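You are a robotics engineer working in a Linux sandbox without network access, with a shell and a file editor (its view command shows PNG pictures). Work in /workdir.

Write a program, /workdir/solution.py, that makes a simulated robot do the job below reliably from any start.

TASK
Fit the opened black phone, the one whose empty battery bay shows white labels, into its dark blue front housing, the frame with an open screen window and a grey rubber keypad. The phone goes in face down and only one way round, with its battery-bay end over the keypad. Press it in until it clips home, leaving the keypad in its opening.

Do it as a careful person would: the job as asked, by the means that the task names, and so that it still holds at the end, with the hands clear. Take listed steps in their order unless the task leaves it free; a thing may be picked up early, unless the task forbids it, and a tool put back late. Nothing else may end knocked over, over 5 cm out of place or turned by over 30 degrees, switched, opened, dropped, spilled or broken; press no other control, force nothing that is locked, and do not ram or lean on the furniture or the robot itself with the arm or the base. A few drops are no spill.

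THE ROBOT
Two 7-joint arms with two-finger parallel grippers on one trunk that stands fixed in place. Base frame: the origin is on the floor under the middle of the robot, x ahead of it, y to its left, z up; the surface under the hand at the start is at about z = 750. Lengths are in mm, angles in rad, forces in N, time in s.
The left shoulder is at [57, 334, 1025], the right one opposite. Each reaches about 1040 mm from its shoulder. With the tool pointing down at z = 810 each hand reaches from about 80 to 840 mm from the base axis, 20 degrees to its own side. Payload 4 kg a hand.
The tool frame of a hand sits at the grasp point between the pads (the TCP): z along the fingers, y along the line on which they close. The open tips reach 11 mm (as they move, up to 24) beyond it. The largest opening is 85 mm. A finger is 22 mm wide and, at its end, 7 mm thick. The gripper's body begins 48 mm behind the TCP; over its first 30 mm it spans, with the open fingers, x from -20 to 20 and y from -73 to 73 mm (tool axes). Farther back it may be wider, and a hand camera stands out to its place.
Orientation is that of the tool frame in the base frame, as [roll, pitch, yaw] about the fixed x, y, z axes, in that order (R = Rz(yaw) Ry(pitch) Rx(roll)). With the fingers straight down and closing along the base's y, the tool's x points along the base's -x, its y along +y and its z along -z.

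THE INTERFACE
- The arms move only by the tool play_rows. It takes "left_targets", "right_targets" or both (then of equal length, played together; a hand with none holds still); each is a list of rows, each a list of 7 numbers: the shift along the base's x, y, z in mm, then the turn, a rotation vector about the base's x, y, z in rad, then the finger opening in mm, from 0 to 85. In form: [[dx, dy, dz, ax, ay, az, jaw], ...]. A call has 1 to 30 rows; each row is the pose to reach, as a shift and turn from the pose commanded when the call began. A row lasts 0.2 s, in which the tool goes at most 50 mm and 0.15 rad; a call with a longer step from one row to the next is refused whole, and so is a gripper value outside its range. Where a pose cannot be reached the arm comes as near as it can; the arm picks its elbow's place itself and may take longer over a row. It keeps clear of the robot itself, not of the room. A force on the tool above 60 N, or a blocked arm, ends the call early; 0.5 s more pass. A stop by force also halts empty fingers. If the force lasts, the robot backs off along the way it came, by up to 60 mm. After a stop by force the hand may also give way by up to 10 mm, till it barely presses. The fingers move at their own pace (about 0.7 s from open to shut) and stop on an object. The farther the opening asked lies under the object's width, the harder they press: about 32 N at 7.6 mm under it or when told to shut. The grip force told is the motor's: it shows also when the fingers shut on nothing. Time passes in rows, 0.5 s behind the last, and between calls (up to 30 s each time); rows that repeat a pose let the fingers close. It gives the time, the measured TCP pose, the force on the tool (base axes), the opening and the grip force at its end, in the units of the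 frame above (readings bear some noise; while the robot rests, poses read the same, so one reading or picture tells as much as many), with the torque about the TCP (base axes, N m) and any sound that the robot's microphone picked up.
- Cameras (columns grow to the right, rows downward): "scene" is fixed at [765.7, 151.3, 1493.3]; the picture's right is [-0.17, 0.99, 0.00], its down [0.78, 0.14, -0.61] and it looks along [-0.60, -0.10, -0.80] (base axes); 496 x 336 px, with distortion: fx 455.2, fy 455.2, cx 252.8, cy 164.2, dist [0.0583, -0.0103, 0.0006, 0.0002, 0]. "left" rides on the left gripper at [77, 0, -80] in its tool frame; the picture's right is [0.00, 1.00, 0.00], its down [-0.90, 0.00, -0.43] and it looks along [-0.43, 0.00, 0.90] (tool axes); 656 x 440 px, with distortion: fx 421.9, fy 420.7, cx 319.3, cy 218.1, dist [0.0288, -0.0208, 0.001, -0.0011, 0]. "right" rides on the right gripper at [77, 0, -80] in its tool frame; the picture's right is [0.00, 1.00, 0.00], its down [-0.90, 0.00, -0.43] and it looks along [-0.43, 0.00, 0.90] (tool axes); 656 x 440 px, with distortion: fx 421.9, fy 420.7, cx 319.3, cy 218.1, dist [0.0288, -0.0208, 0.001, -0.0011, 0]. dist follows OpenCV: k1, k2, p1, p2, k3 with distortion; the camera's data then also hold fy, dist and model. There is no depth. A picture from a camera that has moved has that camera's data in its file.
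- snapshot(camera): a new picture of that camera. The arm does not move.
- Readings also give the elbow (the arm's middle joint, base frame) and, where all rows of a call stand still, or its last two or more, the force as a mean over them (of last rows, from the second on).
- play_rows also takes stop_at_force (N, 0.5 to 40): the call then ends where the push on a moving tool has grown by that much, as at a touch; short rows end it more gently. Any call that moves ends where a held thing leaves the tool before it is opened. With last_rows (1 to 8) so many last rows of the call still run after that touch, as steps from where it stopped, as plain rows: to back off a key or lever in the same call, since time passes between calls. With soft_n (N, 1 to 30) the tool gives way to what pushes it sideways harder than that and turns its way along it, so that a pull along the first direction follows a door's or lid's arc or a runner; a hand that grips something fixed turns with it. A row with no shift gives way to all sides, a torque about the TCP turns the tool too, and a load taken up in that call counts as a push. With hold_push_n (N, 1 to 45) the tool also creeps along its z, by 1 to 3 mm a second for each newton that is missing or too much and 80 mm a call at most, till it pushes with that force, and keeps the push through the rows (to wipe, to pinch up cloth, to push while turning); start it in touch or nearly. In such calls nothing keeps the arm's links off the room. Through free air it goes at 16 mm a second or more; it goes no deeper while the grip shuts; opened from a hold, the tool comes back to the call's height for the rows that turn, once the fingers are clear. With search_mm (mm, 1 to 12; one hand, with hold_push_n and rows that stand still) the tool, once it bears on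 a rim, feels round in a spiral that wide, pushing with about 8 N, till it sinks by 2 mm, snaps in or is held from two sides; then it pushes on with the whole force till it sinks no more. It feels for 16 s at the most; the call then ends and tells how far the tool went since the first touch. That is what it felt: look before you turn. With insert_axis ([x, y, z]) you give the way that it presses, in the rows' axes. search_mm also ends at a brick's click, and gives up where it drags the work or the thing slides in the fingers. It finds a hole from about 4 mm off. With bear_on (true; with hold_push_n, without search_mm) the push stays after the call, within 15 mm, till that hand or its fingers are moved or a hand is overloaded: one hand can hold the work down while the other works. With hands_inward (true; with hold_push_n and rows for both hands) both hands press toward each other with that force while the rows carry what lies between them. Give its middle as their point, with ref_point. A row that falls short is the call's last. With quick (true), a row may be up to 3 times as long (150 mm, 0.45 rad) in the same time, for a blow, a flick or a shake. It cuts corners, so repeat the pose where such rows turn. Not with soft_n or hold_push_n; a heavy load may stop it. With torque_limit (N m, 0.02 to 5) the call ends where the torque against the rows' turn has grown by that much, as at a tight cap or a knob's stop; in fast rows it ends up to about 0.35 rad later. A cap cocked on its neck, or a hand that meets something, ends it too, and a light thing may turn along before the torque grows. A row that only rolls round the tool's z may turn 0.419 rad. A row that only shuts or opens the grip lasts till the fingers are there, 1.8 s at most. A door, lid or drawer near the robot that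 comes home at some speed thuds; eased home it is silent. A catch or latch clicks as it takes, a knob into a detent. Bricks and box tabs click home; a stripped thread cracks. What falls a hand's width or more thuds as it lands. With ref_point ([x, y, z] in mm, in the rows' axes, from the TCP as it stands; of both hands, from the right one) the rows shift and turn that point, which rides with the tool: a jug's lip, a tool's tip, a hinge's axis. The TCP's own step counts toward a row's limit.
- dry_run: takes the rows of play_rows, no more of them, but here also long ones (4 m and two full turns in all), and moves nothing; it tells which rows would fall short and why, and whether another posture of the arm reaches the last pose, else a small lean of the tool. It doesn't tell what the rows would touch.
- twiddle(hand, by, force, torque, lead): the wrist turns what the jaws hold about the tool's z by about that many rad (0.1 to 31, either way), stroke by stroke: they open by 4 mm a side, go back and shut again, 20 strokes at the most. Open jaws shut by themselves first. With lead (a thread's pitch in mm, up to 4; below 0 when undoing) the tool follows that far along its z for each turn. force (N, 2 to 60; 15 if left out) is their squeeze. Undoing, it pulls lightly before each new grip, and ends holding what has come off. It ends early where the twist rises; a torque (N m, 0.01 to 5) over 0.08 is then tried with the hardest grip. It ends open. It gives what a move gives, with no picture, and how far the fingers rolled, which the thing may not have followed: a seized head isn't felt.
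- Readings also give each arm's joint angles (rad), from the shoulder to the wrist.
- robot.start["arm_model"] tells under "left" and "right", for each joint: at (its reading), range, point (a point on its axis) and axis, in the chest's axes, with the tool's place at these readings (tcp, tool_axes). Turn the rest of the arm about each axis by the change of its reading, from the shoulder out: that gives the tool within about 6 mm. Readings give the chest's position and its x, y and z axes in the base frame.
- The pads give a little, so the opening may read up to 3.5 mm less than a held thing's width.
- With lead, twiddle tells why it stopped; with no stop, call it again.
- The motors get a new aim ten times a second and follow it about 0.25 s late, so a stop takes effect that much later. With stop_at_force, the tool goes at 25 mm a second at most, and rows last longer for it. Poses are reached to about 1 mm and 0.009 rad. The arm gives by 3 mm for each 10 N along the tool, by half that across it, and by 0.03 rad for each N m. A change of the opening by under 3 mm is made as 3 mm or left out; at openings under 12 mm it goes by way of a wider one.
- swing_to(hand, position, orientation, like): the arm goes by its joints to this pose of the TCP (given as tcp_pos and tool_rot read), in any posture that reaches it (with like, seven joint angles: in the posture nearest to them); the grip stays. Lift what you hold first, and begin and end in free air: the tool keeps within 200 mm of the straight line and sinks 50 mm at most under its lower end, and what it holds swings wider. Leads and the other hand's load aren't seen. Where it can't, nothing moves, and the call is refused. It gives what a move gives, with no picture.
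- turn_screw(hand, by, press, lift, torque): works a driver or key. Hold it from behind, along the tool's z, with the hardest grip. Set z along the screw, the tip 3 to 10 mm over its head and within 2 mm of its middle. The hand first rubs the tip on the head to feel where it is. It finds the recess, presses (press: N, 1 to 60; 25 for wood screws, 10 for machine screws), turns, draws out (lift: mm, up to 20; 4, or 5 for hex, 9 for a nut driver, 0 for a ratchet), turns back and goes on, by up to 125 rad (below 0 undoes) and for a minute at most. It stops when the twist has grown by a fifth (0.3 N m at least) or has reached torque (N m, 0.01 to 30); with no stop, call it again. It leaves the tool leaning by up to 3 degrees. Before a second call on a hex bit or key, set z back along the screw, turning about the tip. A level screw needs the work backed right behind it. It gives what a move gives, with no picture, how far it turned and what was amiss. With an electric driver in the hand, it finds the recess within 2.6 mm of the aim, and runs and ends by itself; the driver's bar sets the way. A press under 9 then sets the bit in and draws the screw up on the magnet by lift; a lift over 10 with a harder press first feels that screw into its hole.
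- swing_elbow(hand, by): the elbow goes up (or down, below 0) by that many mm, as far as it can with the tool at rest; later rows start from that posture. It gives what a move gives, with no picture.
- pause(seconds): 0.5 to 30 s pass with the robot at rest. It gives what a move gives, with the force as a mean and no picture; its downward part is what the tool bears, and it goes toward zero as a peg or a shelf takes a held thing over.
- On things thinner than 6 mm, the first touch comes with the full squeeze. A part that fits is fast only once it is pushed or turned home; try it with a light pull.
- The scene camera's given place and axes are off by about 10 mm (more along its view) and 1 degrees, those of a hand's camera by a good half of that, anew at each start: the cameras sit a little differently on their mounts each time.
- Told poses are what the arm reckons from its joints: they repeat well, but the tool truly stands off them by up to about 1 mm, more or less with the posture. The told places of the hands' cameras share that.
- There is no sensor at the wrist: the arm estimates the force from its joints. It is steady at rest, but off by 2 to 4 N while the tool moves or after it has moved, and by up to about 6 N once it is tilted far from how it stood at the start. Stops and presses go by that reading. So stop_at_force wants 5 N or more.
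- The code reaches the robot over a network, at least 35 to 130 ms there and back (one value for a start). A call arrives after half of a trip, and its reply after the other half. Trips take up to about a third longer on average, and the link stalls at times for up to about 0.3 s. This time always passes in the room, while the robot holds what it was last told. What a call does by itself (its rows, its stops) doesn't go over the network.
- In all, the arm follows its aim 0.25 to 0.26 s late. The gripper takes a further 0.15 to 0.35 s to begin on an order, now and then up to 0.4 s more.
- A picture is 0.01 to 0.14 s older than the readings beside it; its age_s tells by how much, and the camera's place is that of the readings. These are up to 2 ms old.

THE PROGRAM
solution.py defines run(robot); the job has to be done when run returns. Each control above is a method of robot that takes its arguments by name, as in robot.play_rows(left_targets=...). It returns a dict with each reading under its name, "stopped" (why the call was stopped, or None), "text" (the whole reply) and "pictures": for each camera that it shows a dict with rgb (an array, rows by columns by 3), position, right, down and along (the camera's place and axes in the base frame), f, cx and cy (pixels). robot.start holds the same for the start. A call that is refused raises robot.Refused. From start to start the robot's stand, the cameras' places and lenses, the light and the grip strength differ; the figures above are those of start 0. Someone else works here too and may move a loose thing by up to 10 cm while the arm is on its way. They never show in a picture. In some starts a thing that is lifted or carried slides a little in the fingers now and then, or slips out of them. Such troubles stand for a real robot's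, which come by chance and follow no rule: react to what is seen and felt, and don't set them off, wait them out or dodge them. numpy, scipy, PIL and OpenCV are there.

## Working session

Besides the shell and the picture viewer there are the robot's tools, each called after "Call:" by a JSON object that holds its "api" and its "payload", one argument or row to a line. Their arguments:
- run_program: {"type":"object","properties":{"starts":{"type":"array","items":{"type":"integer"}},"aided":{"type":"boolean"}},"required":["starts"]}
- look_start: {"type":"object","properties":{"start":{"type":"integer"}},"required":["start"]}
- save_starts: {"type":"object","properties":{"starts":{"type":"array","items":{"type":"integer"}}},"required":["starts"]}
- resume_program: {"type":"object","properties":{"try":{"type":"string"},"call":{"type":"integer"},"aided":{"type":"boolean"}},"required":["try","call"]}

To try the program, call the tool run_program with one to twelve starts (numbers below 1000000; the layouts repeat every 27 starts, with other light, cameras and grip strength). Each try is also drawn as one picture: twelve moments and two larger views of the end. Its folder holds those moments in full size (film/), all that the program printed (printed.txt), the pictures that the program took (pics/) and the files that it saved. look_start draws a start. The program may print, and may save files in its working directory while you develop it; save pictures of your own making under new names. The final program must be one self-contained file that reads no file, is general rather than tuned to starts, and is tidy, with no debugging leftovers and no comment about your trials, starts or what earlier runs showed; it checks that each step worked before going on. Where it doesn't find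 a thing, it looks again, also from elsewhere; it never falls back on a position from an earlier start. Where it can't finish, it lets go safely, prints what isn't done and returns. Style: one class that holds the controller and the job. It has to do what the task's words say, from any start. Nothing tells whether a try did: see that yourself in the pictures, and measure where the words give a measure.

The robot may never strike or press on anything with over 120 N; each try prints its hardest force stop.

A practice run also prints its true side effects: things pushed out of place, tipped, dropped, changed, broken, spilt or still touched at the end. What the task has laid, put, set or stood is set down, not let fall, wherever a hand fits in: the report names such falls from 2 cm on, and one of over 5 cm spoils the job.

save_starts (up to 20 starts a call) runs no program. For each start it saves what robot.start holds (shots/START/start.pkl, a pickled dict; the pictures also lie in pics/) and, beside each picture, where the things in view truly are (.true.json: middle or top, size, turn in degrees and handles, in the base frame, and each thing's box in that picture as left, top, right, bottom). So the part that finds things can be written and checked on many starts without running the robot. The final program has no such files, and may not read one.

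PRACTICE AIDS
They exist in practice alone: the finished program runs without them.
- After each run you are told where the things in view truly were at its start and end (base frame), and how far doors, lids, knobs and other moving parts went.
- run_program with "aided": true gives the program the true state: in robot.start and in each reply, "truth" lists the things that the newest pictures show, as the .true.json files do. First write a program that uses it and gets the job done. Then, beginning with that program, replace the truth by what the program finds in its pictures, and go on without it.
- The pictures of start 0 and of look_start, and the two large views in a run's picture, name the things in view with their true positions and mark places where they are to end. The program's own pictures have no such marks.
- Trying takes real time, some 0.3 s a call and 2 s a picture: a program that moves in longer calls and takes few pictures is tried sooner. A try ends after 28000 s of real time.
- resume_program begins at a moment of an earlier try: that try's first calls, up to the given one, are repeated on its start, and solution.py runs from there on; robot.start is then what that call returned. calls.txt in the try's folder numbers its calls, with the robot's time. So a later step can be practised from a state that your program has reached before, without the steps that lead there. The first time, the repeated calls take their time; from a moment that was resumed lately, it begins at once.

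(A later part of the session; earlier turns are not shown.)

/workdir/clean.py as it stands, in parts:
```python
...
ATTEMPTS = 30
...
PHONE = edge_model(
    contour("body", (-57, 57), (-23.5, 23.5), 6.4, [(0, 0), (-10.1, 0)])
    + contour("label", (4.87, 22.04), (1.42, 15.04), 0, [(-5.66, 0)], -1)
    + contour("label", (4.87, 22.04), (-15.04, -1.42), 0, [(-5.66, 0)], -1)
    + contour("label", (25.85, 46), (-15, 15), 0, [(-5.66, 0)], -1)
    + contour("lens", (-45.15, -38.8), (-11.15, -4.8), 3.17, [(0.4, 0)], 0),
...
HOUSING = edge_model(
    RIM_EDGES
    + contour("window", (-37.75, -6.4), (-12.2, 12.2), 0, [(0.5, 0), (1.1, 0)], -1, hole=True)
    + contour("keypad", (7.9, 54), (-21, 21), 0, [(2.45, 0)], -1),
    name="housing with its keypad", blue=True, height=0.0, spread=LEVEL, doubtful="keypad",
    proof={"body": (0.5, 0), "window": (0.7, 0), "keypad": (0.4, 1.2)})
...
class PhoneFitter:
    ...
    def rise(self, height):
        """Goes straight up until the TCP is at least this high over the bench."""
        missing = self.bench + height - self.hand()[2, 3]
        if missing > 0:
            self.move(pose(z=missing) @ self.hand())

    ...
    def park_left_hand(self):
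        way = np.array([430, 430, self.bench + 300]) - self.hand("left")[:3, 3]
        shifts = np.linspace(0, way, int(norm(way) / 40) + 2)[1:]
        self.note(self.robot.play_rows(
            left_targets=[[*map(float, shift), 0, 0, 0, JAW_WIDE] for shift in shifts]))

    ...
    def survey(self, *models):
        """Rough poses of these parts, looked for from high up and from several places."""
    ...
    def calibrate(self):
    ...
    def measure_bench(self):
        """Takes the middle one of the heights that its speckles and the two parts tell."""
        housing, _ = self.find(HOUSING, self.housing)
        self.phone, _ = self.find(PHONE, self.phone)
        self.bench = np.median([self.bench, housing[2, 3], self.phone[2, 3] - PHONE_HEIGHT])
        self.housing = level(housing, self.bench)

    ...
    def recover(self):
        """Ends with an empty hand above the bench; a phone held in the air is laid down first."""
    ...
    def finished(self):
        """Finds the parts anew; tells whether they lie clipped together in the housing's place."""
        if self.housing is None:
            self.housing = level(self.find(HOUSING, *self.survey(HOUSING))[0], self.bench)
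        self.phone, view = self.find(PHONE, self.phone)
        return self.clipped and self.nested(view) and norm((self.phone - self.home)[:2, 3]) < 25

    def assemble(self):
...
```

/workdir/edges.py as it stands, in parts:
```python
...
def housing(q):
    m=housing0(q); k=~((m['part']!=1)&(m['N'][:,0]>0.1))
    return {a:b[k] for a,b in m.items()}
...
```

```bash
cd /workdir && sed -n 420,760p clean.py
```

```text
        here = numbers(self.hand())
        here[5] = self.yaw + (here[5] - self.yaw + np.pi) % (2 * np.pi) - np.pi
        path = [here]
        for target in map(numbers, targets):
            target[5] = (target[5] + 1.5 * np.pi) % (2 * np.pi) - 1.5 * np.pi    # the wrist's range
            way = target - path[-1]
            count = int(max(norm(way[:3]) / step, abs(way[3:]).sum() / 0.13)) + 1
            path += list(np.linspace(path[-1], target, count + 1)[1:])
        for first in range(0, len(path) - 1, 20):
            origin, *stages = (pose(*stage) for stage in path[first:first + 21])
            self.yaw = path[first + len(stages)][5]
            rows = [[*(stage - origin)[:3, 3],
                     *Rotation.from_matrix(stage[:3, :3] @ origin[:3, :3].T).as_rotvec()]
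                    for stage in stages]
            if not self.play(rows, **options):
                return False
        return True

    def travel(self, target, **options):
        """Moves the hand through free air and makes sure that it gets there."""
        for _ in range(3):
            if not self.move(target, **options):
                raise RuntimeError(f"the hand was stopped ({self.readings['stopped']})")
            if norm((self.hand() - target)[:3, 3]) < 3:
                return
        raise RuntimeError("the hand falls short of its aim")

    def rise(self, height):
        """Goes straight up until the TCP is at least this high over the bench."""
        missing = self.bench + height - self.hand()[2, 3]
        if missing > 0:
            self.move(pose(z=missing) @ self.hand())

    def set_jaw(self, opening):
        self.jaw = opening
        self.play(np.zeros((5, 6)))

    def holding(self, phone):
        """The pose of the hand that puts the held phone at this pose."""
        return phone @ inv(self.in_hand)

    def look(self):
        self.note(self.robot.pause(seconds=0.5))
        picture = self.robot.snapshot(camera="right")["pictures"]["right"]
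        return make_view(picture, self.mount, self.hand(), self.readings["right_grip_width"])

    def park_left_hand(self):
        way = np.array([430, 430, self.bench + 300]) - self.hand("left")[:3, 3]
        shifts = np.linspace(0, way, int(norm(way) / 40) + 2)[1:]
        self.note(self.robot.play_rows(
            left_targets=[[*map(float, shift), 0, 0, 0, JAW_WIDE] for shift in shifts]))

    # ---- finding things

    def survey(self, *models):
        """Rough poses of these parts, looked for from high up and from several places."""
        self.rise(220)
        places = [None] * len(models)
        for x, y, z in SURVEY_PLACES:
            self.travel(pose(x, y, z))
            view = self.look()
            places = [locate(view, model, self.bench) if place is None else place
                      for model, place in zip(models, places)]
            missing = [model.name for model, place in zip(models, places) if place is None]
            if not missing:
                return places
        raise LookupError(f"the {' and the '.join(missing)} could not be found")

    def calibrate(self):
        middle = (self.phone[:3, 3] + self.housing[:3, 3]) / 2
        for shift in (0, -40, -80):
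            views = []
            for x, y, z, pitch, yaw in CALIBRATION_VIEWS:
                self.travel(pose(middle[0] + shift + x, middle[1] + y, BENCH_Z + z, 0, pitch, yaw))
                views.append(self.look())
            solution = solve_mount(views, middle + (shift, 0, 0))
            if solution is not None:
                self.mount, self.bench = solution
                return
        raise LookupError("the hand camera could not be calibrated")

    def find(self, model, guess):
        """A part's pose and the view that gave it: looks where the part is expected, then
        from elsewhere, and at last surveys the bench again."""
        for surveyed in (False, True):
            if surveyed:
                guess, = self.survey(model)
            for x, y, z, pitch in CLOSE_VIEWS:
                self.rise(60)
                self.travel(level(guess, self.bench) @ pose(x, y, z, pitch=pitch))
                view = self.look()
                place = locate(view, model, self.bench, guess)
                if place is not None:
                    return place, view
        raise RuntimeError(f"the {model.name} is not where it was seen")

    def measure_bench(self):
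        """Takes the middle one of the heights that its speckles and the two parts tell."""
        housing, _ = self.find(HOUSING, self.housing)
        self.phone, _ = self.find(PHONE, self.phone)
        self.bench = np.median([self.bench, housing[2, 3], self.phone[2, 3] - PHONE_HEIGHT])
        self.housing = level(housing, self.bench)

    def look_at_held_phone(self):
        view = self.look()
        phone = locate(view, PHONE, self.bench, self.hand() @ self.in_hand)
        if phone is None or norm((phone - self.hand())[:3, 3]) > 45:
            raise RuntimeError("the phone doesn't show between the fingers")
        self.phone, self.in_hand = phone, inv(self.hand()) @ phone
        return view

    def nested(self, view):
        """Whether the phone lies down in the housing, not on its rim or elsewhere."""
        _, _, z, roll, pitch, _ = numbers(self.phone)
        slant = abs(roll) * PHONE_HALF_WIDTH + abs(pitch) * PHONE_HALF_LENGTH
        lowest, highest = z - self.bench - slant, z - self.bench + slant
        housing = fit_rim(view, level(self.phone, self.bench))
        return (housing is not None and norm((housing - self.phone)[:2, 3]) < 2
                and lowest > SEATED_HEIGHT - 2 and highest < RIM_HEIGHT + PHONE_HEIGHT - 1)

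    def wears_housing(self, view):
        return fit_rim(view, self.phone @ pose(z=-SEATED_HEIGHT)) is not None

    def crowded(self):
        """Whether the phone lies on the bench so near the housing that a fingertip would press
        on the rim, which tips the housing up and unseats the keypad."""
        tips = transform(inv(self.housing) @ self.phone, np.array([(0, -27, 0), (0, 27, 0)]))
        return (self.phone[2, 3] < self.bench + PHONE_HEIGHT + 1.5
                and (abs(tips[:, :2]) < (75, 37)).all(1).any())

    # ---- steps of the job

    def hover_over_phone(self):
        """Brings the open fingers just over the phone, following it if it has been moved."""
        self.jaw = JAW_OPEN
        for _ in range(3):
            expected = self.phone
            self.travel(expected @ pose(z=38))
            phone = locate(self.look(), PHONE, self.bench, expected)
            if phone is None:
                break
            self.phone = phone
            if norm((phone - expected)[:3, 3]) < 4:
                return
        raise RuntimeError("the phone is no longer where it was seen")

    def tips_at(self, jaw, depth, x=0.0):
        """The hand's pose that has the tips, at this opening, this deep under the phone's back."""
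        return self.phone @ pose(x, 0, finger_reach(jaw) + self.tip_error - depth)

    def gauge_tips(self):
        """Touches the phone's back lightly, since the camera alone can't tell the height of
        the fingertips closely enough."""
        self.hover_over_phone()
        self.set_jaw(JAW_NARROW)
        touching = self.phone @ pose(-10, 0, finger_reach(JAW_NARROW))
        self.move(touching @ pose(z=5), touching @ pose(z=-3), step=3, stop_at_force=10)
        self.note(self.robot.pause(seconds=0.5))
        error = (inv(touching) @ self.hand())[2, 3]
        self.ease_off()
        self.rise(50)
        if error > 5:
            raise RuntimeError("the fingers met something above the phone")
        self.tip_error, self.rest = error, self.phone

    def draw_clear(self):
        """Slides the phone away from the housing with the fingertips in its battery bay."""
        away = pose(y=-np.copysign(28, (inv(self.phone) @ self.housing)[1, 3]))
        in_bay = self.tips_at(JAW_NARROW, 3.5, x=17)
        self.set_jaw(JAW_NARROW)
        if self.move(in_bay @ pose(z=8), in_bay, in_bay @ away, step=5, stop_at_force=8):
            self.phone = self.phone @ away
        self.rise(50)
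        self.hover_over_phone()
        if self.crowded():
            raise RuntimeError("the phone didn't come clear of the housing")

    def grasp(self):
        """Takes the phone by its long sides; tells whether it already lies in the housing."""
        if self.tip_error is None:
            self.gauge_tips()
        self.hover_over_phone()
        if self.crowded():
            self.draw_clear()
        grip = self.tips_at(2 * PHONE_HALF_WIDTH, GRIP_DEPTH)
        if not self.move(grip, step=5, stop_at_force=8):
            raise RuntimeError("the fingers met something beside the phone")
        self.set_jaw(JAW_GRIP)
        if not -3.5 < self.readings["right_grip_width"] - 2 * PHONE_HALF_WIDTH < 1:
            raise RuntimeError("the fingers didn't close on the phone's sides")
        self.in_hand = inv(grip) @ self.phone
        return self.nested(self.look_at_held_phone())

    def lift(self):
        height = max(self.bench + CARRY_HEIGHT, self.phone[2, 3] + 8)
        self.travel(self.holding(level(self.phone, height)), step=5)

    def pull_test(self):
        """Lifts the phone and draws it back so far that it would hide a housing left behind;
        tells whether the rim still shows round it."""
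        self.lift()
        self.travel(self.holding(level(self.phone, self.bench + CARRY_HEIGHT) @ pose(-12)), step=6)
        return self.wears_housing(self.look_at_held_phone())

    def hold_beside_housing(self):
        """Measures the housing, keypad included, from where the held phone doesn't cover it;
        tells whether it lies there and isn't clipped to the phone."""
        side = np.copysign(BESIDE, (inv(self.housing) @ self.rest)[1, 3])
        self.travel(self.holding(self.housing @ pose(0, side, CARRY_HEIGHT)), step=25)
        view = self.look_at_held_phone()
        housing = locate(view, HOUSING, self.bench, self.housing)
        if housing is not None:
            housing = fit(view, HOUSING, level(housing, self.bench), ON_BENCH)
            self.housing = level(housing, self.bench)
            if self.home is None:
                self.home = self.housing
        elif not self.wears_housing(view):
            self.housing = None
            raise RuntimeError("the housing is no longer where it was seen")
        return housing is not None

    def corner_at(self, x, y, z, roll=0.0, pitch=0.0):
        """The hand's pose that tips the phone down to one corner of its lens end, with that
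        corner shifted by x and y from its place in the housing and z above the rim."""
        corner = pose(-PHONE_HALF_LENGTH, PHONE_HALF_WIDTH)
        return self.holding(self.housing @ corner @ pose(x, y, RIM_HEIGHT + z, -roll, -pitch)
                            @ inv(corner) @ pose(z=PHONE_HEIGHT))

    def insert(self):
        """Puts one corner in first, lays the phone against the end wall and then against the
        side wall, which lines the light housing up with it, and lowers the rest.
        Tells whether the phone went in."""
        inset, roll, pitch = 1.2, 0.06, 0.027
        self.travel(self.corner_at(inset, -inset, 4, roll, pitch), step=12)
        housing = fit_rim(self.look_at_held_phone(), self.housing)
        if housing is None:
            return False
        self.housing = level(housing, self.bench)
        self.move(self.corner_at(inset, -inset, -2.0, roll, pitch),
                  self.corner_at(-1.0, -inset, -2.0, roll, pitch),
                  self.corner_at(-1.6, -inset, -2.0, roll),
                  self.corner_at(-1.6, 1.0, -2.0, roll),
                  self.corner_at(-1.6, 1.6, -2.4),
                  self.corner_at(-1.6, 1.6, -4.3), step=1.0, stop_at_force=12)
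        return self.nested(self.look_at_held_phone())

    def press(self):
        """Presses harder and harder until the clips are heard, then takes the push off."""
        self.snapped = False
        for force in PRESS_FORCES:
            self.play(np.zeros((8, 6)), hold_push_n=force)
            if self.snapped:
                break
        self.ease_off()

    def ease_off(self):
        slack = max(self.readings["right_contact_force"][2] - 2, 0) / ARM_STIFFNESS
        self.play(np.linspace(0, (0, 0, slack, 0, 0, 0), 4)[1:])

    def set_down(self, place):
        """Carries the held phone to this pose and lets go of it."""
        self.lift()
        self.travel(self.holding(level(place, self.bench + CARRY_HEIGHT)), step=25)
        if not self.move(self.holding(pose(z=-0.5) @ place), step=3, stop_at_force=8):
            self.ease_off()
        self.let_go()

    def let_go(self):
        if self.in_hand is not None:
            self.phone, self.in_hand = self.hand() @ self.in_hand, None
        self.set_jaw(JAW_OPEN)
        self.rise(60)

    def recover(self):
        """Ends with an empty hand above the bench; a phone held in the air is laid down first."""
        try:
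            if self.in_hand is not None:
                self.phone = self.hand() @ self.in_hand
                if self.phone[2, 3] > self.bench + RIM_HEIGHT + PHONE_HEIGHT:
                    self.set_down(self.home @ pose(z=SEATED_HEIGHT) if self.clipped else self.rest)
        except (RuntimeError, self.robot.Refused) as setback:
            print(f"While laying the phone down: {setback}.")
        self.let_go()

    def finished(self):
        """Finds the parts anew; tells whether they lie clipped together in the housing's place."""
        if self.housing is None:
            self.housing = level(self.find(HOUSING, *self.survey(HOUSING))[0], self.bench)
        self.phone, view = self.find(PHONE, self.phone)
        return self.clipped and self.nested(view) and norm((self.phone - self.home)[:2, 3]) < 25

    def assemble(self):
        self.clipped = False
        nested = self.grasp()
        for _ in range(4):
            if nested:
                self.press()
                self.clipped = self.pull_test()
            else:
                self.lift()
            self.clipped = self.clipped or not self.hold_beside_housing()
            if self.clipped:
                self.set_down(self.home @ pose(z=SEATED_HEIGHT))
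                return
            nested = self.insert()
        raise RuntimeError("the phone didn't clip into the housing")

    def run(self):
        try:
            self.park_left_hand()
            self.phone, self.housing = self.survey(PHONE, HOUSING)
            self.calibrate()
            self.measure_bench()
            for _ in range(ATTEMPTS):
                try:
                    if self.finished():
                        print("The phone is clipped into its housing.")
                        break
                    self.assemble()
                except (RuntimeError, self.robot.Refused) as setback:
                    print(f"Trying again: {setback}.")
                    self.recover()
            else:
                print("Not done: the phone is not clipped into its housing.")
        except (LookupError, RuntimeError) as reason:
            print(f"Not done: {reason}; the phone is not clipped into its housing.")
        self.rise(150)


def run(robot):
    PhoneFitter(robot).run()
```

```bash
cd /workdir && python - <<'EOF'
s=open('clean.py').read()
old=s[s.index("    def run(self):\n        try:\n            self.park_left_hand()"):s.index("def run(robot):")]
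new='''    def work(self):
        """Assembles until a fresh look confirms the result; tells whether one did."""
        for attempts_left in range(ATTEMPTS, -1, -1):
            try:
                if self.finished():
                    return True
                if attempts_left:
                    self.assemble()
            except (RuntimeError, self.robot.Refused) as setback:
                print(f"Setback: {setback}.")
                self.recover()
        return False

    def run(self):
        try:
            self.park_left_hand()
            self.phone, self.housing = self.survey(PHONE, HOUSING)
            self.calibrate()
            self.measure_bench()
            if self.work():
                print("The phone is clipped into its housing.")
            else:
                print("Not done: the phone is not clipped into its housing.")
        except (LookupError, RuntimeError, self.robot.Refused) as reason:
            print(f"Not done: {reason}; the phone is not clipped into its housing.")
        self.rise(150)


'''
s=s.replace(old,new)
open('clean.py','w').write(s)
EOF
python -m pyflakes clean.py 2>&1 | head; awk 'length>102 {print FILENAME": "FNR": "length}' clean.py; python -c "import ast;ast.parse(open('/workdir/clean.py').read())"; cp clean.py solution.py; tail -35 solution.py
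```

```text
python3.13: No module named pyflakes
                self.set_down(self.home @ pose(z=SEATED_HEIGHT))
                return
            nested = self.insert()
        raise RuntimeError("the phone didn't clip into the housing")

    def work(self):
        """Assembles until a fresh look confirms the result; tells whether one did."""
        for attempts_left in range(ATTEMPTS, -1, -1):
            try:
                if self.finished():
                    return True
                if attempts_left:
                    self.assemble()
            except (RuntimeError, self.robot.Refused) as setback:
                print(f"Setback: {setback}.")
                self.recover()
        return False

    def run(self):
        try:
            self.park_left_hand()
            self.phone, self.housing = self.survey(PHONE, HOUSING)
            self.calibrate()
            self.measure_bench()
            if self.work():
                print("The phone is clipped into its housing.")
            else:
                print("Not done: the phone is not clipped into its housing.")
        except (LookupError, RuntimeError, self.robot.Refused) as reason:
            print(f"Not done: {reason}; the phone is not clipped into its housing.")
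        self.rise(150)


def run(robot):
    PhoneFitter(robot).run()
```

Call:
{"api": "run_program", "payload": {
  "starts": [121,122,123,124,125,126,127,128,129,130,131,132]
}}

```text
start 121: the program ran to its end; ended at 80 s after 68 calls; force stops 0; side effects: none; picture: runs/022_start121/film.png
truly, at the start (base frame, mm): phone front housing middle [410.0, 40.0, 754.0], turned 90.0 degrees; hot air handpiece middle [584.0, -288.0, 795.0], turned -180.0 degrees; hot air heat knob middle [469.0, -352.0, 808.0], turned to -0.0 degrees (shut -120.0, open 120.0); hot air station middle [545.0, -366.0, 817.0], turned -90.0 degrees; grey phone battery middle [545.0, 100.0, 753.0], turned 172.0 degrees; yellow screwdriver middle [513.0, -128.0, 756.0], turned 87.0 degrees; red screwdriver middle [536.0, -138.0, 756.0], turned 98.0 degrees; hot air station plug middle [510.0, 250.0, 783.0], turned 90.0 degrees; blue phone battery middle [605.0, 75.0, 753.0], turned -160.0 degrees; hot air station flex middle [513.0, 18.0, 757.0]; hot air cradle middle [593.0, -288.0, 780.0], turned 90.0 degrees; cream socket adaptor middle [739.0, 133.0, 841.0], turned 80.0 degrees; hot air switch middle [474.0, -395.0, 807.0], turned to 12.0 degrees (shut 12.0, open -12.0); rubber keypad middle [441.0, 40.0, 751.0], turned 90.0 degrees; parts tray middle [550.0, -5.0, 759.0], turned 92.0 degrees; opened keypad phone middle [410.0, -100.0, 756.0], turned 90.0 degrees
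truly, at the end (base frame, mm): phone front housing middle [411.0, 39.0, 754.0], turned 90.0 degrees; opened keypad phone middle [411.0, 39.0, 759.0], turned 90.0 degrees; rubber keypad middle [441.0, 39.0, 751.0], turned 90.0 degrees; hot air station flex middle [513.0, 18.0, 757.0]; parts tray middle [550.0, -5.0, 759.0], turned 92.0 degrees; grey phone battery middle [545.0, 100.0, 753.0], turned 172.0 degrees; blue phone battery middle [605.0, 75.0, 753.0], turned -160.0 degrees; hot air station plug middle [510.0, 250.0, 783.0], turned 90.0 degrees; yellow screwdriver middle [513.0, -128.0, 756.0], turned 87.0 degrees; red screwdriver middle [536.0, -138.0, 756.0], turned 98.0 degrees; charging hub plug middle [510.0, 347.0, 783.0], turned 90.0 degrees; board brush middle [625.0, -120.0, 758.0], turned 94.0 degrees; green flux lid middle [698.0, -22.0, 771.0], turned -100.0 degrees; flux jar middle [698.0, -22.0, 762.0], turned -100.0 degrees; cream socket adaptor middle [739.0, 133.0, 841.0], turned 80.0 degrees; board shield middle [695.0, -130.0, 752.0], turned 93.0 degrees
truly, parts that move: hot air heat knob turns from -120 (shut) to 120 (open) degrees: -0 at the start, -0 to -0 on the way, -0 at the end; hot air switch turns from 12 (shut) to -12 (open) degrees: 12 at the start, 12 to 12 on the way, 12 at the end
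The phone is clipped into its housing.

start 122: the program ran to its end; ended at 80 s after 68 calls; force stops 0; side effects: none; picture: runs/022_start122/film.png
truly, at the start (base frame, mm): phone front housing middle [410.0, 90.0, 754.0], turned 90.0 degrees; hot air station plug middle [510.0, 300.0, 783.0], turned 90.0 degrees; hot air station middle [545.0, -316.0, 817.0], turned -90.0 degrees; hot air heat knob middle [469.0, -302.0, 808.0], turned to -0.0 degrees (shut -120.0, open 120.0); hot air handpiece middle [584.0, -238.0, 795.0], turned -180.0 degrees; charging hub plug middle [510.0, 397.0, 783.0], turned 90.0 degrees; cream socket adaptor middle [739.0, 183.0, 841.0], turned 80.0 degrees; hot air switch middle [474.0, -345.0, 807.0], turned to 12.0 degrees (shut 12.0, open -12.0); steel power unit middle [730.0, 261.0, 786.0], turned 107.0 degrees; grey phone battery middle [545.0, 150.0, 753.0], turned 172.0 degrees; red screwdriver middle [536.0, -88.0, 756.0], turned 98.0 degrees; yellow screwdriver middle [513.0, -78.0, 756.0], turned 87.0 degrees; hot air cradle middle [593.0, -238.0, 780.0], turned 90.0 degrees; blue phone battery middle [605.0, 125.0, 753.0], turned -160.0 degrees; board brush middle [625.0, -70.0, 758.0], turned 94.0 degrees; black phone charger middle [510.0, 494.0, 792.0], turned 90.0 degrees
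truly, at the end (base frame, mm): phone front housing middle [410.0, 90.0, 754.0], turned 90.0 degrees; opened keypad phone middle [411.0, 90.0, 759.0], turned 90.0 degrees; hot air station flex middle [513.0, 68.0, 757.0]; parts tray middle [550.0, 45.0, 759.0], turned 92.0 degrees; grey phone battery middle [545.0, 150.0, 753.0], turned 172.0 degrees; blue phone battery middle [605.0, 125.0, 753.0], turned -160.0 degrees; yellow screwdriver middle [513.0, -78.0, 756.0], turned 87.0 degrees; hot air station plug middle [510.0, 300.0, 783.0], turned 90.0 degrees; black phone charger middle [510.0, 494.0, 792.0], turned 90.0 degrees; charging hub plug middle [510.0, 397.0, 783.0], turned 90.0 degrees; red screwdriver middle [536.0, -88.0, 756.0], turned 98.0 degrees; board brush middle [625.0, -70.0, 758.0], turned 94.0 degrees; green flux lid middle [698.0, 28.0, 771.0], turned -100.0 degrees; flux jar middle [698.0, 28.0, 762.0], turned -100.0 degrees; cream socket adaptor middle [739.0, 183.0, 841.0], turned 80.0 degrees; steel power unit middle [730.0, 261.0, 786.0], turned 107.0 degrees
truly, parts that move: hot air heat knob turns from -120 (shut) to 120 (open) degrees: -0 at the start, -0 to -0 on the way, -0 at the end; hot air switch turns from 12 (shut) to -12 (open) degrees: 12 at the start, 12 to 12 on the way, 12 at the end
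The phone is clipped into its housing.

start 123: the program ran to its end; ended at 83 s after 70 calls; force stops 0; side effects: none; picture: runs/022_start123/film.png
truly, at the start (base frame, mm): phone front housing middle [410.0, 40.0, 754.0], turned 90.0 degrees; hot air handpiece middle [584.0, -288.0, 795.0], turned -180.0 degrees; hot air station middle [545.0, -366.0, 817.0], turned -90.0 degrees; hot air heat knob middle [469.0, -352.0, 808.0], turned to -0.0 degrees (shut -120.0, open 120.0); hot air cradle middle [593.0, -288.0, 780.0], turned 90.0 degrees; red screwdriver middle [536.0, -138.0, 756.0], turned 98.0 degrees; yellow screwdriver middle [513.0, -128.0, 756.0], turned 87.0 degrees; hot air switch middle [474.0, -395.0, 807.0], turned to 12.0 degrees (shut 12.0, open -12.0); board brush middle [625.0, -120.0, 758.0], turned 94.0 degrees; hot air station plug middle [510.0, 250.0, 783.0], turned 90.0 degrees; loudspeaker module middle [705.0, -205.0, 752.0], turned 140.0 degrees; grey phone battery middle [545.0, 100.0, 753.0], turned 172.0 degrees; cracked phone shell middle [702.0, -165.0, 753.0], turned 91.0 degrees; board shield middle [695.0, -130.0, 752.0], turned 93.0 degrees; cream socket adaptor middle [739.0, 133.0, 841.0], turned 80.0 degrees; opened keypad phone middle [410.0, -100.0, 756.0], turned 90.0 degrees
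truly, at the end (base frame, mm): phone front housing middle [411.0, 40.0, 754.0], turned 90.0 degrees; opened keypad phone middle [411.0, 40.0, 759.0], turned 90.0 degrees; rubber keypad middle [442.0, 40.0, 751.0], turned 90.0 degrees; hot air station flex middle [513.0, 18.0, 757.0]; parts tray middle [550.0, -5.0, 759.0], turned 92.0 degrees; grey phone battery middle [545.0, 100.0, 753.0], turned 172.0 degrees; blue phone battery middle [605.0, 75.0, 753.0], turned -160.0 degrees; hot air station plug middle [510.0, 250.0, 783.0], turned 90.0 degrees; yellow screwdriver middle [513.0, -128.0, 756.0], turned 87.0 degrees; red screwdriver middle [536.0, -138.0, 756.0], turned 98.0 degrees; charging hub plug middle [510.0, 347.0, 783.0], turned 90.0 degrees; board brush middle [625.0, -120.0, 758.0], turned 94.0 degrees; green flux lid middle [698.0, -22.0, 771.0], turned -100.0 degrees; flux jar middle [698.0, -22.0, 762.0], turned -100.0 degrees; cream socket adaptor middle [739.0, 133.0, 841.0], turned 80.0 degrees; board shield middle [695.0, -130.0, 752.0], turned 93.0 degrees
truly, parts that move: hot air heat knob turns from -120 (shut) to 120 (open) degrees: -0 at the start, -0 to -0 on the way, -0 at the end; hot air switch turns from 12 (shut) to -12 (open) degrees: 12 at the start, 12 to 12 on the way, 12 at the end
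The phone is clipped into its housing.

start 124: the program ran to its end; ended at 80 s after 69 calls; force stops 0; side effects: none; picture: runs/022_start124/film.png
truly, at the start (base frame, mm): phone front housing middle [410.0, 90.0, 754.0], turned 90.0 degrees; hot air handpiece middle [584.0, -238.0, 795.0], turned -180.0 degrees; red screwdriver middle [536.0, -88.0, 756.0], turned 98.0 degrees; yellow screwdriver middle [513.0, -78.0, 756.0], turned 87.0 degrees; hot air station middle [545.0, -316.0, 817.0], turned -90.0 degrees; hot air heat knob middle [469.0, -302.0, 808.0], turned to -0.0 degrees (shut -120.0, open 120.0); hot air station plug middle [510.0, 300.0, 783.0], turned 90.0 degrees; hot air cradle middle [593.0, -238.0, 780.0], turned 90.0 degrees; board brush middle [625.0, -70.0, 758.0], turned 94.0 degrees; grey phone battery middle [545.0, 150.0, 753.0], turned 172.0 degrees; opened keypad phone middle [410.0, -50.0, 756.0], turned 90.0 degrees; hot air station flex middle [513.0, 68.0, 757.0]; blue phone battery middle [605.0, 125.0, 753.0], turned -160.0 degrees; rubber keypad middle [441.0, 90.0, 751.0], turned 90.0 degrees; loudspeaker module middle [705.0, -155.0, 752.0], turned 140.0 degrees; cracked phone shell middle [702.0, -115.0, 753.0], turned 91.0 degrees
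truly, at the end (base frame, mm): phone front housing middle [410.0, 91.0, 754.0], turned 90.0 degrees; opened keypad phone middle [411.0, 91.0, 759.0], turned 90.0 degrees; rubber keypad middle [441.0, 90.0, 751.0], turned 90.0 degrees; hot air station flex middle [513.0, 68.0, 757.0]; parts tray middle [550.0, 45.0, 759.0], turned 92.0 degrees; grey phone battery middle [545.0, 150.0, 753.0], turned 172.0 degrees; blue phone battery middle [605.0, 125.0, 753.0], turned -160.0 degrees; hot air station plug middle [510.0, 300.0, 783.0], turned 90.0 degrees; yellow screwdriver middle [513.0, -78.0, 756.0], turned 87.0 degrees; charging hub plug middle [510.0, 397.0, 783.0], turned 90.0 degrees; red screwdriver middle [536.0, -88.0, 756.0], turned 98.0 degrees; board brush middle [625.0, -70.0, 758.0], turned 94.0 degrees; flux jar middle [698.0, 28.0, 762.0], turned -100.0 degrees; cream socket adaptor middle [739.0, 183.0, 841.0], turned 80.0 degrees; board shield middle [695.0, -80.0, 752.0], turned 93.0 degrees; steel power unit middle [730.0, 262.0, 786.0], turned 107.0 degrees
truly, parts that move: hot air heat knob turns from -120 (shut) to 120 (open) degrees: -0 at the start, -0 to -0 on the way, -0 at the end
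The phone is clipped into its housing.

start 125: the program ran to its end; ended at 24 s after 14 calls; force stops 0; side effects: none; picture: runs/022_start125/film.png
truly, at the start (base frame, mm): phone front housing middle [410.0, 40.0, 754.0], turned 90.0 degrees; hot air station middle [545.0, -366.0, 817.0], turned -90.0 degrees; hot air heat knob middle [469.0, -352.0, 808.0], turned to -0.0 degrees (shut -120.0, open 120.0); hot air switch middle [474.0, -395.0, 807.0], turned to 12.0 degrees (shut 12.0, open -12.0); hot air handpiece middle [584.0, -288.0, 795.0], turned -180.0 degrees; hot air cradle middle [593.0, -288.0, 780.0], turned 90.0 degrees; hot air station plug middle [510.0, 250.0, 783.0], turned 90.0 degrees; rubber keypad middle [441.0, 40.0, 751.0], turned 90.0 degrees; grey phone battery middle [545.0, 100.0, 753.0], turned 172.0 degrees; hot air station flex middle [513.0, 18.0, 757.0]; red screwdriver middle [536.0, -138.0, 756.0], turned 98.0 degrees; yellow screwdriver middle [513.0, -128.0, 756.0], turned 87.0 degrees; loudspeaker module middle [705.0, -205.0, 752.0], turned 140.0 degrees; parts tray middle [550.0, -5.0, 759.0], turned 92.0 degrees; meter stand middle [787.0, -354.0, 768.0], turned to 0.0 degrees (shut 74.0, open 0.0); blue phone battery middle [605.0, 75.0, 753.0], turned -160.0 degrees
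truly, at the end (base frame, mm): phone front housing middle [410.0, 40.0, 754.0], turned 90.0 degrees; opened keypad phone middle [410.0, -100.0, 756.0], turned 90.0 degrees; rubber keypad middle [441.0, 40.0, 751.0], turned 90.0 degrees; hot air station flex middle [513.0, 18.0, 757.0]; parts tray middle [550.0, -5.0, 759.0], turned 92.0 degrees; yellow screwdriver middle [513.0, -128.0, 756.0], turned 87.0 degrees; grey phone battery middle [545.0, 100.0, 753.0], turned 172.0 degrees; red screwdriver middle [536.0, -138.0, 756.0], turned 98.0 degrees; charging hub plug middle [510.0, 347.0, 783.0], turned 90.0 degrees; blue phone battery middle [605.0, 75.0, 753.0], turned -160.0 degrees; hot air station plug middle [510.0, 250.0, 783.0], turned 90.0 degrees; board brush middle [625.0, -120.0, 758.0], turned 94.0 degrees; green flux lid middle [698.0, -22.0, 771.0], turned -100.0 degrees; flux jar middle [698.0, -22.0, 762.0], turned -100.0 degrees; alcohol dispenser middle [700.0, 500.0, 784.0], turned 90.0 degrees; board shield middle [695.0, -130.0, 752.0], turned 93.0 degrees
truly, parts that move: hot air heat knob turns from -120 (shut) to 120 (open) degrees: -0 at the start, -0 to -0 on the way, -0 at the end; hot air switch turns from 12 (shut) to -12 (open) degrees: 12 at the start, 12 to 12 on the way, 12 at the end; meter stand turns from 74 (shut) to 0 (open) degrees: 0 at the start, 0 to 0 on the way, 0 at the end
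Not done: the hand falls short of its aim; the phone is not clipped into its housing.

start 126: the program ran to its end; ended at 81 s after 69 calls; force stops 0; side effects: none; picture: runs/022_start126/film.png
truly, at the start (base frame, mm): phone front housing middle [410.0, 90.0, 754.0], turned 90.0 degrees; hot air station plug middle [510.0, 300.0, 783.0], turned 90.0 degrees; hot air station middle [545.0, -316.0, 817.0], turned -90.0 degrees; hot air heat knob middle [469.0, -302.0, 808.0], turned to -0.0 degrees (shut -120.0, open 120.0); hot air handpiece middle [584.0, -238.0, 795.0], turned -180.0 degrees; charging hub plug middle [510.0, 397.0, 783.0], turned 90.0 degrees; hot air switch middle [474.0, -345.0, 807.0], turned to 12.0 degrees (shut 12.0, open -12.0); grey phone battery middle [545.0, 150.0, 753.0], turned 172.0 degrees; hot air cradle middle [593.0, -238.0, 780.0], turned 90.0 degrees; red screwdriver middle [536.0, -88.0, 756.0], turned 98.0 degrees; yellow screwdriver middle [513.0, -78.0, 756.0], turned 87.0 degrees; rubber keypad middle [441.0, 90.0, 751.0], turned 90.0 degrees; blue phone battery middle [605.0, 125.0, 753.0], turned -160.0 degrees; hot air station flex middle [513.0, 68.0, 757.0]; cream socket adaptor middle [739.0, 183.0, 841.0], turned 80.0 degrees; parts tray middle [550.0, 45.0, 759.0], turned 92.0 degrees
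truly, at the end (base frame, mm): phone front housing middle [410.0, 90.0, 754.0], turned 90.0 degrees; opened keypad phone middle [410.0, 90.0, 759.0], turned 90.0 degrees; rubber keypad middle [441.0, 89.0, 751.0], turned 90.0 degrees; hot air station flex middle [513.0, 68.0, 757.0]; parts tray middle [550.0, 45.0, 759.0], turned 92.0 degrees; grey phone battery middle [545.0, 150.0, 753.0], turned 172.0 degrees; blue phone battery middle [605.0, 125.0, 753.0], turned -160.0 degrees; hot air station plug middle [510.0, 300.0, 783.0], turned 90.0 degrees; yellow screwdriver middle [513.0, -78.0, 756.0], turned 87.0 degrees; black phone charger middle [510.0, 494.0, 792.0], turned 90.0 degrees; charging hub plug middle [510.0, 397.0, 783.0], turned 90.0 degrees; red screwdriver middle [536.0, -88.0, 756.0], turned 98.0 degrees; board brush middle [625.0, -70.0, 758.0], turned 94.0 degrees; green flux lid middle [698.0, 28.0, 771.0], turned -100.0 degrees; flux jar middle [698.0, 28.0, 762.0], turned -100.0 degrees; cream socket adaptor middle [739.0, 183.0, 841.0], turned 80.0 degrees
truly, parts that move: hot air heat knob turns from -120 (shut) to 120 (open) degrees: -0 at the start, -0 to -0 on the way, -0 at the end; hot air switch turns from 12 (shut) to -12 (open) degrees: 12 at the start, 12 to 12 on the way, 12 at the end
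The phone is clipped into its housing.

start 127: the program ran to its end; ended at 85 s after 68 calls; force stops 0; side effects: none; picture: runs/022_start127/film.png
truly, at the start (base frame, mm): phone front housing middle [410.0, 40.0, 754.0], turned 90.0 degrees; hot air station plug middle [510.0, 250.0, 783.0], turned 90.0 degrees; hot air heat knob middle [469.0, -352.0, 808.0], turned to -0.0 degrees (shut -120.0, open 120.0); hot air station middle [545.0, -366.0, 817.0], turned -90.0 degrees; hot air switch middle [474.0, -395.0, 807.0], turned to 12.0 degrees (shut 12.0, open -12.0); hot air handpiece middle [584.0, -288.0, 795.0], turned -180.0 degrees; grey phone battery middle [545.0, 100.0, 753.0], turned 172.0 degrees; charging hub plug middle [510.0, 347.0, 783.0], turned 90.0 degrees; cream socket adaptor middle [739.0, 133.0, 841.0], turned 80.0 degrees; blue phone battery middle [605.0, 75.0, 753.0], turned -160.0 degrees; yellow screwdriver middle [513.0, -128.0, 756.0], turned 87.0 degrees; red screwdriver middle [536.0, -138.0, 756.0], turned 98.0 degrees; hot air cradle middle [593.0, -288.0, 780.0], turned 90.0 degrees; hot air station flex middle [513.0, 18.0, 757.0]; rubber keypad middle [441.0, 40.0, 751.0], turned 90.0 degrees; steel power unit middle [730.0, 211.0, 786.0], turned 107.0 degrees
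truly, at the end (base frame, mm): phone front housing middle [411.0, 40.0, 754.0], turned 90.0 degrees; opened keypad phone middle [411.0, 40.0, 759.0], turned 90.0 degrees; rubber keypad middle [442.0, 40.0, 751.0], turned 90.0 degrees; hot air station flex middle [513.0, 18.0, 757.0]; parts tray middle [550.0, -5.0, 759.0], turned 92.0 degrees; grey phone battery middle [545.0, 100.0, 753.0], turned 172.0 degrees; blue phone battery middle [605.0, 75.0, 753.0], turned -160.0 degrees; hot air station plug middle [510.0, 250.0, 783.0], turned 90.0 degrees; yellow screwdriver middle [513.0, -128.0, 756.0], turned 87.0 degrees; red screwdriver middle [536.0, -138.0, 756.0], turned 98.0 degrees; charging hub plug middle [510.0, 347.0, 783.0], turned 90.0 degrees; board brush middle [625.0, -120.0, 758.0], turned 94.0 degrees; green flux lid middle [698.0, -22.0, 771.0], turned -100.0 degrees; flux jar middle [698.0, -22.0, 762.0], turned -100.0 degrees; cream socket adaptor middle [739.0, 133.0, 841.0], turned 80.0 degrees; board shield middle [695.0, -130.0, 752.0], turned 93.0 degrees
truly, parts that move: hot air heat knob turns from -120 (shut) to 120 (open) degrees: -0 at the start, -0 to -0 on the way, -0 at the end; hot air switch turns from 12 (shut) to -12 (open) degrees: 12 at the start, 12 to 12 on the way, 12 at the end
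The phone is clipped into its housing.

start 128: the program ran to its end; ended at 79 s after 69 calls; force stops 0; side effects: none; picture: runs/022_start128/film.png
truly, at the start (base frame, mm): phone front housing middle [410.0, 90.0, 754.0], turned 90.0 degrees; hot air station plug middle [510.0, 300.0, 783.0], turned 90.0 degrees; hot air station middle [545.0, -316.0, 817.0], turned -90.0 degrees; hot air handpiece middle [584.0, -238.0, 795.0], turned -180.0 degrees; hot air heat knob middle [469.0, -302.0, 808.0], turned to -0.0 degrees (shut -120.0, open 120.0); grey phone battery middle [545.0, 150.0, 753.0], turned 172.0 degrees; red screwdriver middle [536.0, -88.0, 756.0], turned 98.0 degrees; yellow screwdriver middle [513.0, -78.0, 756.0], turned 87.0 degrees; hot air switch middle [474.0, -345.0, 807.0], turned to 12.0 degrees (shut 12.0, open -12.0); hot air cradle middle [593.0, -238.0, 780.0], turned 90.0 degrees; charging hub plug middle [510.0, 397.0, 783.0], turned 90.0 degrees; rubber keypad middle [441.0, 90.0, 751.0], turned 90.0 degrees; blue phone battery middle [605.0, 125.0, 753.0], turned -160.0 degrees; hot air station flex middle [513.0, 68.0, 757.0]; board brush middle [625.0, -70.0, 758.0], turned 94.0 degrees; cream socket adaptor middle [739.0, 183.0, 841.0], turned 80.0 degrees
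truly, at the end (base frame, mm): phone front housing middle [411.0, 90.0, 754.0], turned 91.0 degrees; opened keypad phone middle [412.0, 90.0, 759.0], turned 90.0 degrees; rubber keypad middle [442.0, 91.0, 751.0], turned 91.0 degrees; hot air station flex middle [513.0, 68.0, 757.0]; parts tray middle [550.0, 45.0, 759.0], turned 92.0 degrees; grey phone battery middle [545.0, 150.0, 753.0], turned 172.0 degrees; blue phone battery middle [605.0, 125.0, 753.0], turned -160.0 degrees; hot air station plug middle [510.0, 300.0, 783.0], turned 90.0 degrees; yellow screwdriver middle [513.0, -78.0, 756.0], turned 87.0 degrees; charging hub plug middle [510.0, 397.0, 783.0], turned 90.0 degrees; red screwdriver middle [536.0, -88.0, 756.0], turned 98.0 degrees; board brush middle [625.0, -70.0, 758.0], turned 94.0 degrees; green flux lid middle [698.0, 28.0, 771.0], turned -100.0 degrees; flux jar middle [698.0, 28.0, 762.0], turned -100.0 degrees; cream socket adaptor middle [739.0, 183.0, 841.0], turned 80.0 degrees; board shield middle [695.0, -80.0, 752.0], turned 93.0 degrees
truly, parts that move: hot air heat knob turns from -120 (shut) to 120 (open) degrees: -0 at the start, -0 to -0 on the way, -0 at the end; hot air switch turns from 12 (shut) to -12 (open) degrees: 12 at the start, 12 to 12 on the way, 12 at the end
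The phone is clipped into its housing.

start 129: the program ran to its end; ended at 80 s after 69 calls; force stops 0; side effects: none; picture: runs/022_start129/film.png
truly, at the start (base frame, mm): phone front housing middle [410.0, 40.0, 754.0], turned 90.0 degrees; hot air station middle [545.0, -366.0, 817.0], turned -90.0 degrees; hot air handpiece middle [584.0, -288.0, 795.0], turned -180.0 degrees; hot air heat knob middle [469.0, -352.0, 808.0], turned to -0.0 degrees (shut -120.0, open 120.0); hot air switch middle [474.0, -395.0, 807.0], turned to 12.0 degrees (shut 12.0, open -12.0); hot air station plug middle [510.0, 250.0, 783.0], turned 90.0 degrees; hot air cradle middle [593.0, -288.0, 780.0], turned 90.0 degrees; grey phone battery middle [545.0, 100.0, 753.0], turned 172.0 degrees; red screwdriver middle [536.0, -138.0, 756.0], turned 98.0 degrees; blue phone battery middle [605.0, 75.0, 753.0], turned -160.0 degrees; charging hub plug middle [510.0, 347.0, 783.0], turned 90.0 degrees; yellow screwdriver middle [513.0, -128.0, 756.0], turned 87.0 degrees; cream socket adaptor middle [739.0, 133.0, 841.0], turned 80.0 degrees; hot air station flex middle [513.0, 18.0, 757.0]; rubber keypad middle [441.0, 40.0, 751.0], turned 90.0 degrees; loudspeaker module middle [705.0, -205.0, 752.0], turned 140.0 degrees
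truly, at the end (base frame, mm): phone front housing middle [411.0, 39.0, 754.0], turned 90.0 degrees; opened keypad phone middle [411.0, 39.0, 759.0], turned 90.0 degrees; rubber keypad middle [442.0, 39.0, 751.0], turned 90.0 degrees; hot air station flex middle [513.0, 18.0, 757.0]; parts tray middle [550.0, -5.0, 759.0], turned 92.0 degrees; grey phone battery middle [545.0, 100.0, 753.0], turned 172.0 degrees; blue phone battery middle [605.0, 75.0, 753.0], turned -160.0 degrees; hot air station plug middle [510.0, 250.0, 783.0], turned 90.0 degrees; yellow screwdriver middle [513.0, -128.0, 756.0], turned 87.0 degrees; red screwdriver middle [536.0, -138.0, 756.0], turned 98.0 degrees; charging hub plug middle [510.0, 347.0, 783.0], turned 90.0 degrees; board brush middle [625.0, -120.0, 758.0], turned 94.0 degrees; flux jar middle [698.0, -22.0, 762.0], turned -100.0 degrees; cream socket adaptor middle [739.0, 133.0, 841.0], turned 80.0 degrees; board shield middle [695.0, -130.0, 752.0], turned 93.0 degrees; steel power unit middle [730.0, 211.0, 786.0], turned 107.0 degrees
truly, parts that move: hot air heat knob turns from -120 (shut) to 120 (open) degrees: -0 at the start, -0 to -0 on the way, -0 at the end; hot air switch turns from 12 (shut) to -12 (open) degrees: 12 at the start, 12 to 12 on the way, 12 at the end; meter stand turns from 74 (shut) to 0 (open) degrees: 0 at the start, 0 to 0 on the way, 0 at the end
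The phone is clipped into its housing.

start 130: the program ran to its end; ended at 81 s after 69 calls; force stops 0; side effects: none; picture: runs/022_start130/film.png
truly, at the start (base frame, mm): phone front housing middle [410.0, 90.0, 754.0], turned 90.0 degrees; red screwdriver middle [536.0, -88.0, 756.0], turned 98.0 degrees; yellow screwdriver middle [513.0, -78.0, 756.0], turned 87.0 degrees; hot air handpiece middle [584.0, -238.0, 795.0], turned -180.0 degrees; hot air station plug middle [510.0, 300.0, 783.0], turned 90.0 degrees; hot air station middle [545.0, -316.0, 817.0], turned -90.0 degrees; board brush middle [625.0, -70.0, 758.0], turned 94.0 degrees; hot air heat knob middle [469.0, -302.0, 808.0], turned to -0.0 degrees (shut -120.0, open 120.0); hot air cradle middle [593.0, -238.0, 780.0], turned 90.0 degrees; charging hub plug middle [510.0, 397.0, 783.0], turned 90.0 degrees; opened keypad phone middle [410.0, -50.0, 756.0], turned 90.0 degrees; hot air switch middle [474.0, -345.0, 807.0], turned to 12.0 degrees (shut 12.0, open -12.0); cracked phone shell middle [702.0, -115.0, 753.0], turned 91.0 degrees; board shield middle [695.0, -80.0, 752.0], turned 93.0 degrees; loudspeaker module middle [705.0, -155.0, 752.0], turned 140.0 degrees; parts tray middle [550.0, 45.0, 759.0], turned 92.0 degrees
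truly, at the end (base frame, mm): phone front housing middle [410.0, 90.0, 754.0], turned 90.0 degrees; opened keypad phone middle [411.0, 90.0, 759.0], turned 90.0 degrees; rubber keypad middle [441.0, 90.0, 751.0], turned 90.0 degrees; hot air station flex middle [513.0, 68.0, 757.0]; parts tray middle [550.0, 45.0, 759.0], turned 92.0 degrees; grey phone battery middle [545.0, 150.0, 753.0], turned 172.0 degrees; blue phone battery middle [605.0, 125.0, 753.0], turned -160.0 degrees; hot air station plug middle [510.0, 300.0, 783.0], turned 90.0 degrees; yellow screwdriver middle [513.0, -78.0, 756.0], turned 87.0 degrees; black phone charger middle [510.0, 494.0, 792.0], turned 90.0 degrees; charging hub plug middle [510.0, 397.0, 783.0], turned 90.0 degrees; red screwdriver middle [536.0, -88.0, 756.0], turned 98.0 degrees; board brush middle [625.0, -70.0, 758.0], turned 94.0 degrees; soldering station plug middle [510.0, 591.0, 783.0], turned 90.0 degrees; green flux lid middle [698.0, 28.0, 771.0], turned -100.0 degrees; flux jar middle [698.0, 28.0, 762.0], turned -100.0 degrees
truly, parts that move: hot air heat knob turns from -120 (shut) to 120 (open) degrees: -0 at the start, -0 to -0 on the way, -0 at the end; hot air switch turns from 12 (shut) to -12 (open) degrees: 12 at the start, 12 to 12 on the way, 12 at the end
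The phone is clipped into its housing.

start 131: the program ran to its end; ended at 85 s after 69 calls; force stops 0; side effects: none; picture: runs/022_start131/film.png
truly, at the start (base frame, mm): phone front housing middle [410.0, 40.0, 754.0], turned 90.0 degrees; hot air station plug middle [510.0, 250.0, 783.0], turned 90.0 degrees; hot air heat knob middle [469.0, -352.0, 808.0], turned to -0.0 degrees (shut -120.0, open 120.0); hot air station middle [545.0, -366.0, 817.0], turned -90.0 degrees; hot air handpiece middle [584.0, -288.0, 795.0], turned -180.0 degrees; grey phone battery middle [545.0, 100.0, 753.0], turned 172.0 degrees; cream socket adaptor middle [739.0, 133.0, 841.0], turned 80.0 degrees; hot air switch middle [474.0, -395.0, 807.0], turned to 12.0 degrees (shut 12.0, open -12.0); yellow screwdriver middle [513.0, -128.0, 756.0], turned 87.0 degrees; red screwdriver middle [536.0, -138.0, 756.0], turned 98.0 degrees; blue phone battery middle [605.0, 75.0, 753.0], turned -160.0 degrees; hot air station flex middle [513.0, 18.0, 757.0]; hot air cradle middle [593.0, -288.0, 780.0], turned 90.0 degrees; rubber keypad middle [441.0, 40.0, 751.0], turned 90.0 degrees; charging hub plug middle [510.0, 347.0, 783.0], turned 90.0 degrees; parts tray middle [550.0, -5.0, 759.0], turned 92.0 degrees
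truly, at the end (base frame, mm): phone front housing middle [411.0, 40.0, 754.0], turned 90.0 degrees; opened keypad phone middle [411.0, 40.0, 759.0], turned 90.0 degrees; rubber keypad middle [442.0, 40.0, 751.0], turned 90.0 degrees; hot air station flex middle [513.0, 18.0, 757.0]; parts tray middle [550.0, -5.0, 759.0], turned 92.0 degrees; grey phone battery middle [545.0, 100.0, 753.0], turned 172.0 degrees; blue phone battery middle [605.0, 75.0, 753.0], turned -160.0 degrees; hot air station plug middle [510.0, 250.0, 783.0], turned 90.0 degrees; yellow screwdriver middle [513.0, -128.0, 756.0], turned 87.0 degrees; red screwdriver middle [536.0, -138.0, 756.0], turned 98.0 degrees; charging hub plug middle [510.0, 347.0, 783.0], turned 90.0 degrees; board brush middle [625.0, -120.0, 758.0], turned 94.0 degrees; green flux lid middle [698.0, -22.0, 771.0], turned -100.0 degrees; flux jar middle [698.0, -22.0, 762.0], turned -100.0 degrees; cream socket adaptor middle [739.0, 133.0, 841.0], turned 80.0 degrees; board shield middle [695.0, -130.0, 752.0], turned 93.0 degrees
truly, parts that move: hot air heat knob turns from -120 (shut) to 120 (open) degrees: -0 at the start, -0 to -0 on the way, -0 at the end; hot air switch turns from 12 (shut) to -12 (open) degrees: 12 at the start, 12 to 12 on the way, 12 at the end
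The phone is clipped into its housing.

start 132: the program ran to its end; ended at 80 s after 68 calls; force stops 0; side effects: none; picture: runs/022_start132/film.png
truly, at the start (base frame, mm): phone front housing middle [410.0, 90.0, 754.0], turned 90.0 degrees; hot air station middle [545.0, -316.0, 817.0], turned -90.0 degrees; hot air heat knob middle [469.0, -302.0, 808.0], turned to -0.0 degrees (shut -120.0, open 120.0); hot air handpiece middle [584.0, -238.0, 795.0], turned -180.0 degrees; hot air switch middle [474.0, -345.0, 807.0], turned to 12.0 degrees (shut 12.0, open -12.0); red screwdriver middle [536.0, -88.0, 756.0], turned 98.0 degrees; yellow screwdriver middle [513.0, -78.0, 756.0], turned 87.0 degrees; hot air cradle middle [593.0, -238.0, 780.0], turned 90.0 degrees; hot air station plug middle [510.0, 300.0, 783.0], turned 90.0 degrees; board brush middle [625.0, -70.0, 758.0], turned 94.0 degrees; charging hub plug middle [510.0, 397.0, 783.0], turned 90.0 degrees; opened keypad phone middle [410.0, -50.0, 756.0], turned 90.0 degrees; loudspeaker module middle [705.0, -155.0, 752.0], turned 140.0 degrees; cracked phone shell middle [702.0, -115.0, 753.0], turned 91.0 degrees; grey phone battery middle [545.0, 150.0, 753.0], turned 172.0 degrees; board shield middle [695.0, -80.0, 752.0], turned 93.0 degrees
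truly, at the end (base frame, mm): phone front housing middle [410.0, 90.0, 754.0], turned 90.0 degrees; opened keypad phone middle [410.0, 90.0, 759.0], turned 90.0 degrees; rubber keypad middle [441.0, 90.0, 751.0], turned 90.0 degrees; hot air station flex middle [513.0, 68.0, 757.0]; parts tray middle [550.0, 45.0, 759.0], turned 92.0 degrees; grey phone battery middle [545.0, 150.0, 753.0], turned 172.0 degrees; blue phone battery middle [605.0, 125.0, 753.0], turned -160.0 degrees; yellow screwdriver middle [513.0, -78.0, 756.0], turned 87.0 degrees; hot air station plug middle [510.0, 300.0, 783.0], turned 90.0 degrees; black phone charger middle [510.0, 494.0, 792.0], turned 90.0 degrees; charging hub plug middle [510.0, 397.0, 783.0], turned 90.0 degrees; red screwdriver middle [536.0, -88.0, 756.0], turned 98.0 degrees; board brush middle [625.0, -70.0, 758.0], turned 94.0 degrees; green flux lid middle [698.0, 28.0, 771.0], turned -100.0 degrees; flux jar middle [698.0, 28.0, 762.0], turned -100.0 degrees; cream socket adaptor middle [739.0, 183.0, 841.0], turned 80.0 degrees
truly, parts that move: hot air heat knob turns from -120 (shut) to 120 (open) degrees: -0 at the start, -0 to -0 on the way, -0 at the end; hot air switch turns from 12 (shut) to -12 (open) degrees: 12 at the start, 12 to 12 on the way, 12 at the end
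The phone is clipped into its housing.
```

```bash
cd /workdir && cat runs/022_start125/calls.txt | cut -c1-900; ls runs/022_start125 runs/022_start125/pics; cat runs/022_start125/printed.txt
```

```text
1 2.6 s play_rows
2 6.2 s play_rows
3 7.3 s pause
4 7.4 s snapshot
5 14.2 s play_rows
6 15.3 s pause
7 15.4 s snapshot
8 17.1 s play_rows
9 18.2 s pause
10 18.3 s snapshot
11 21.0 s play_rows
12 21.8 s play_rows
13 22.7 s play_rows
14 23.8 s play_rows
runs/022_start125:
calls.txt
film
film.png
pics
printed.txt
solution.py

runs/022_start125/pics:
000_left.json
000_left.png
000_right.json
000_right.png
000_scene.json
000_scene.png
005_right.json
005_right.png
009_right.json
009_right.png
012_right.json
012_right.png
Not done: the hand falls short of its aim; the phone is not clipped into its housing.
```

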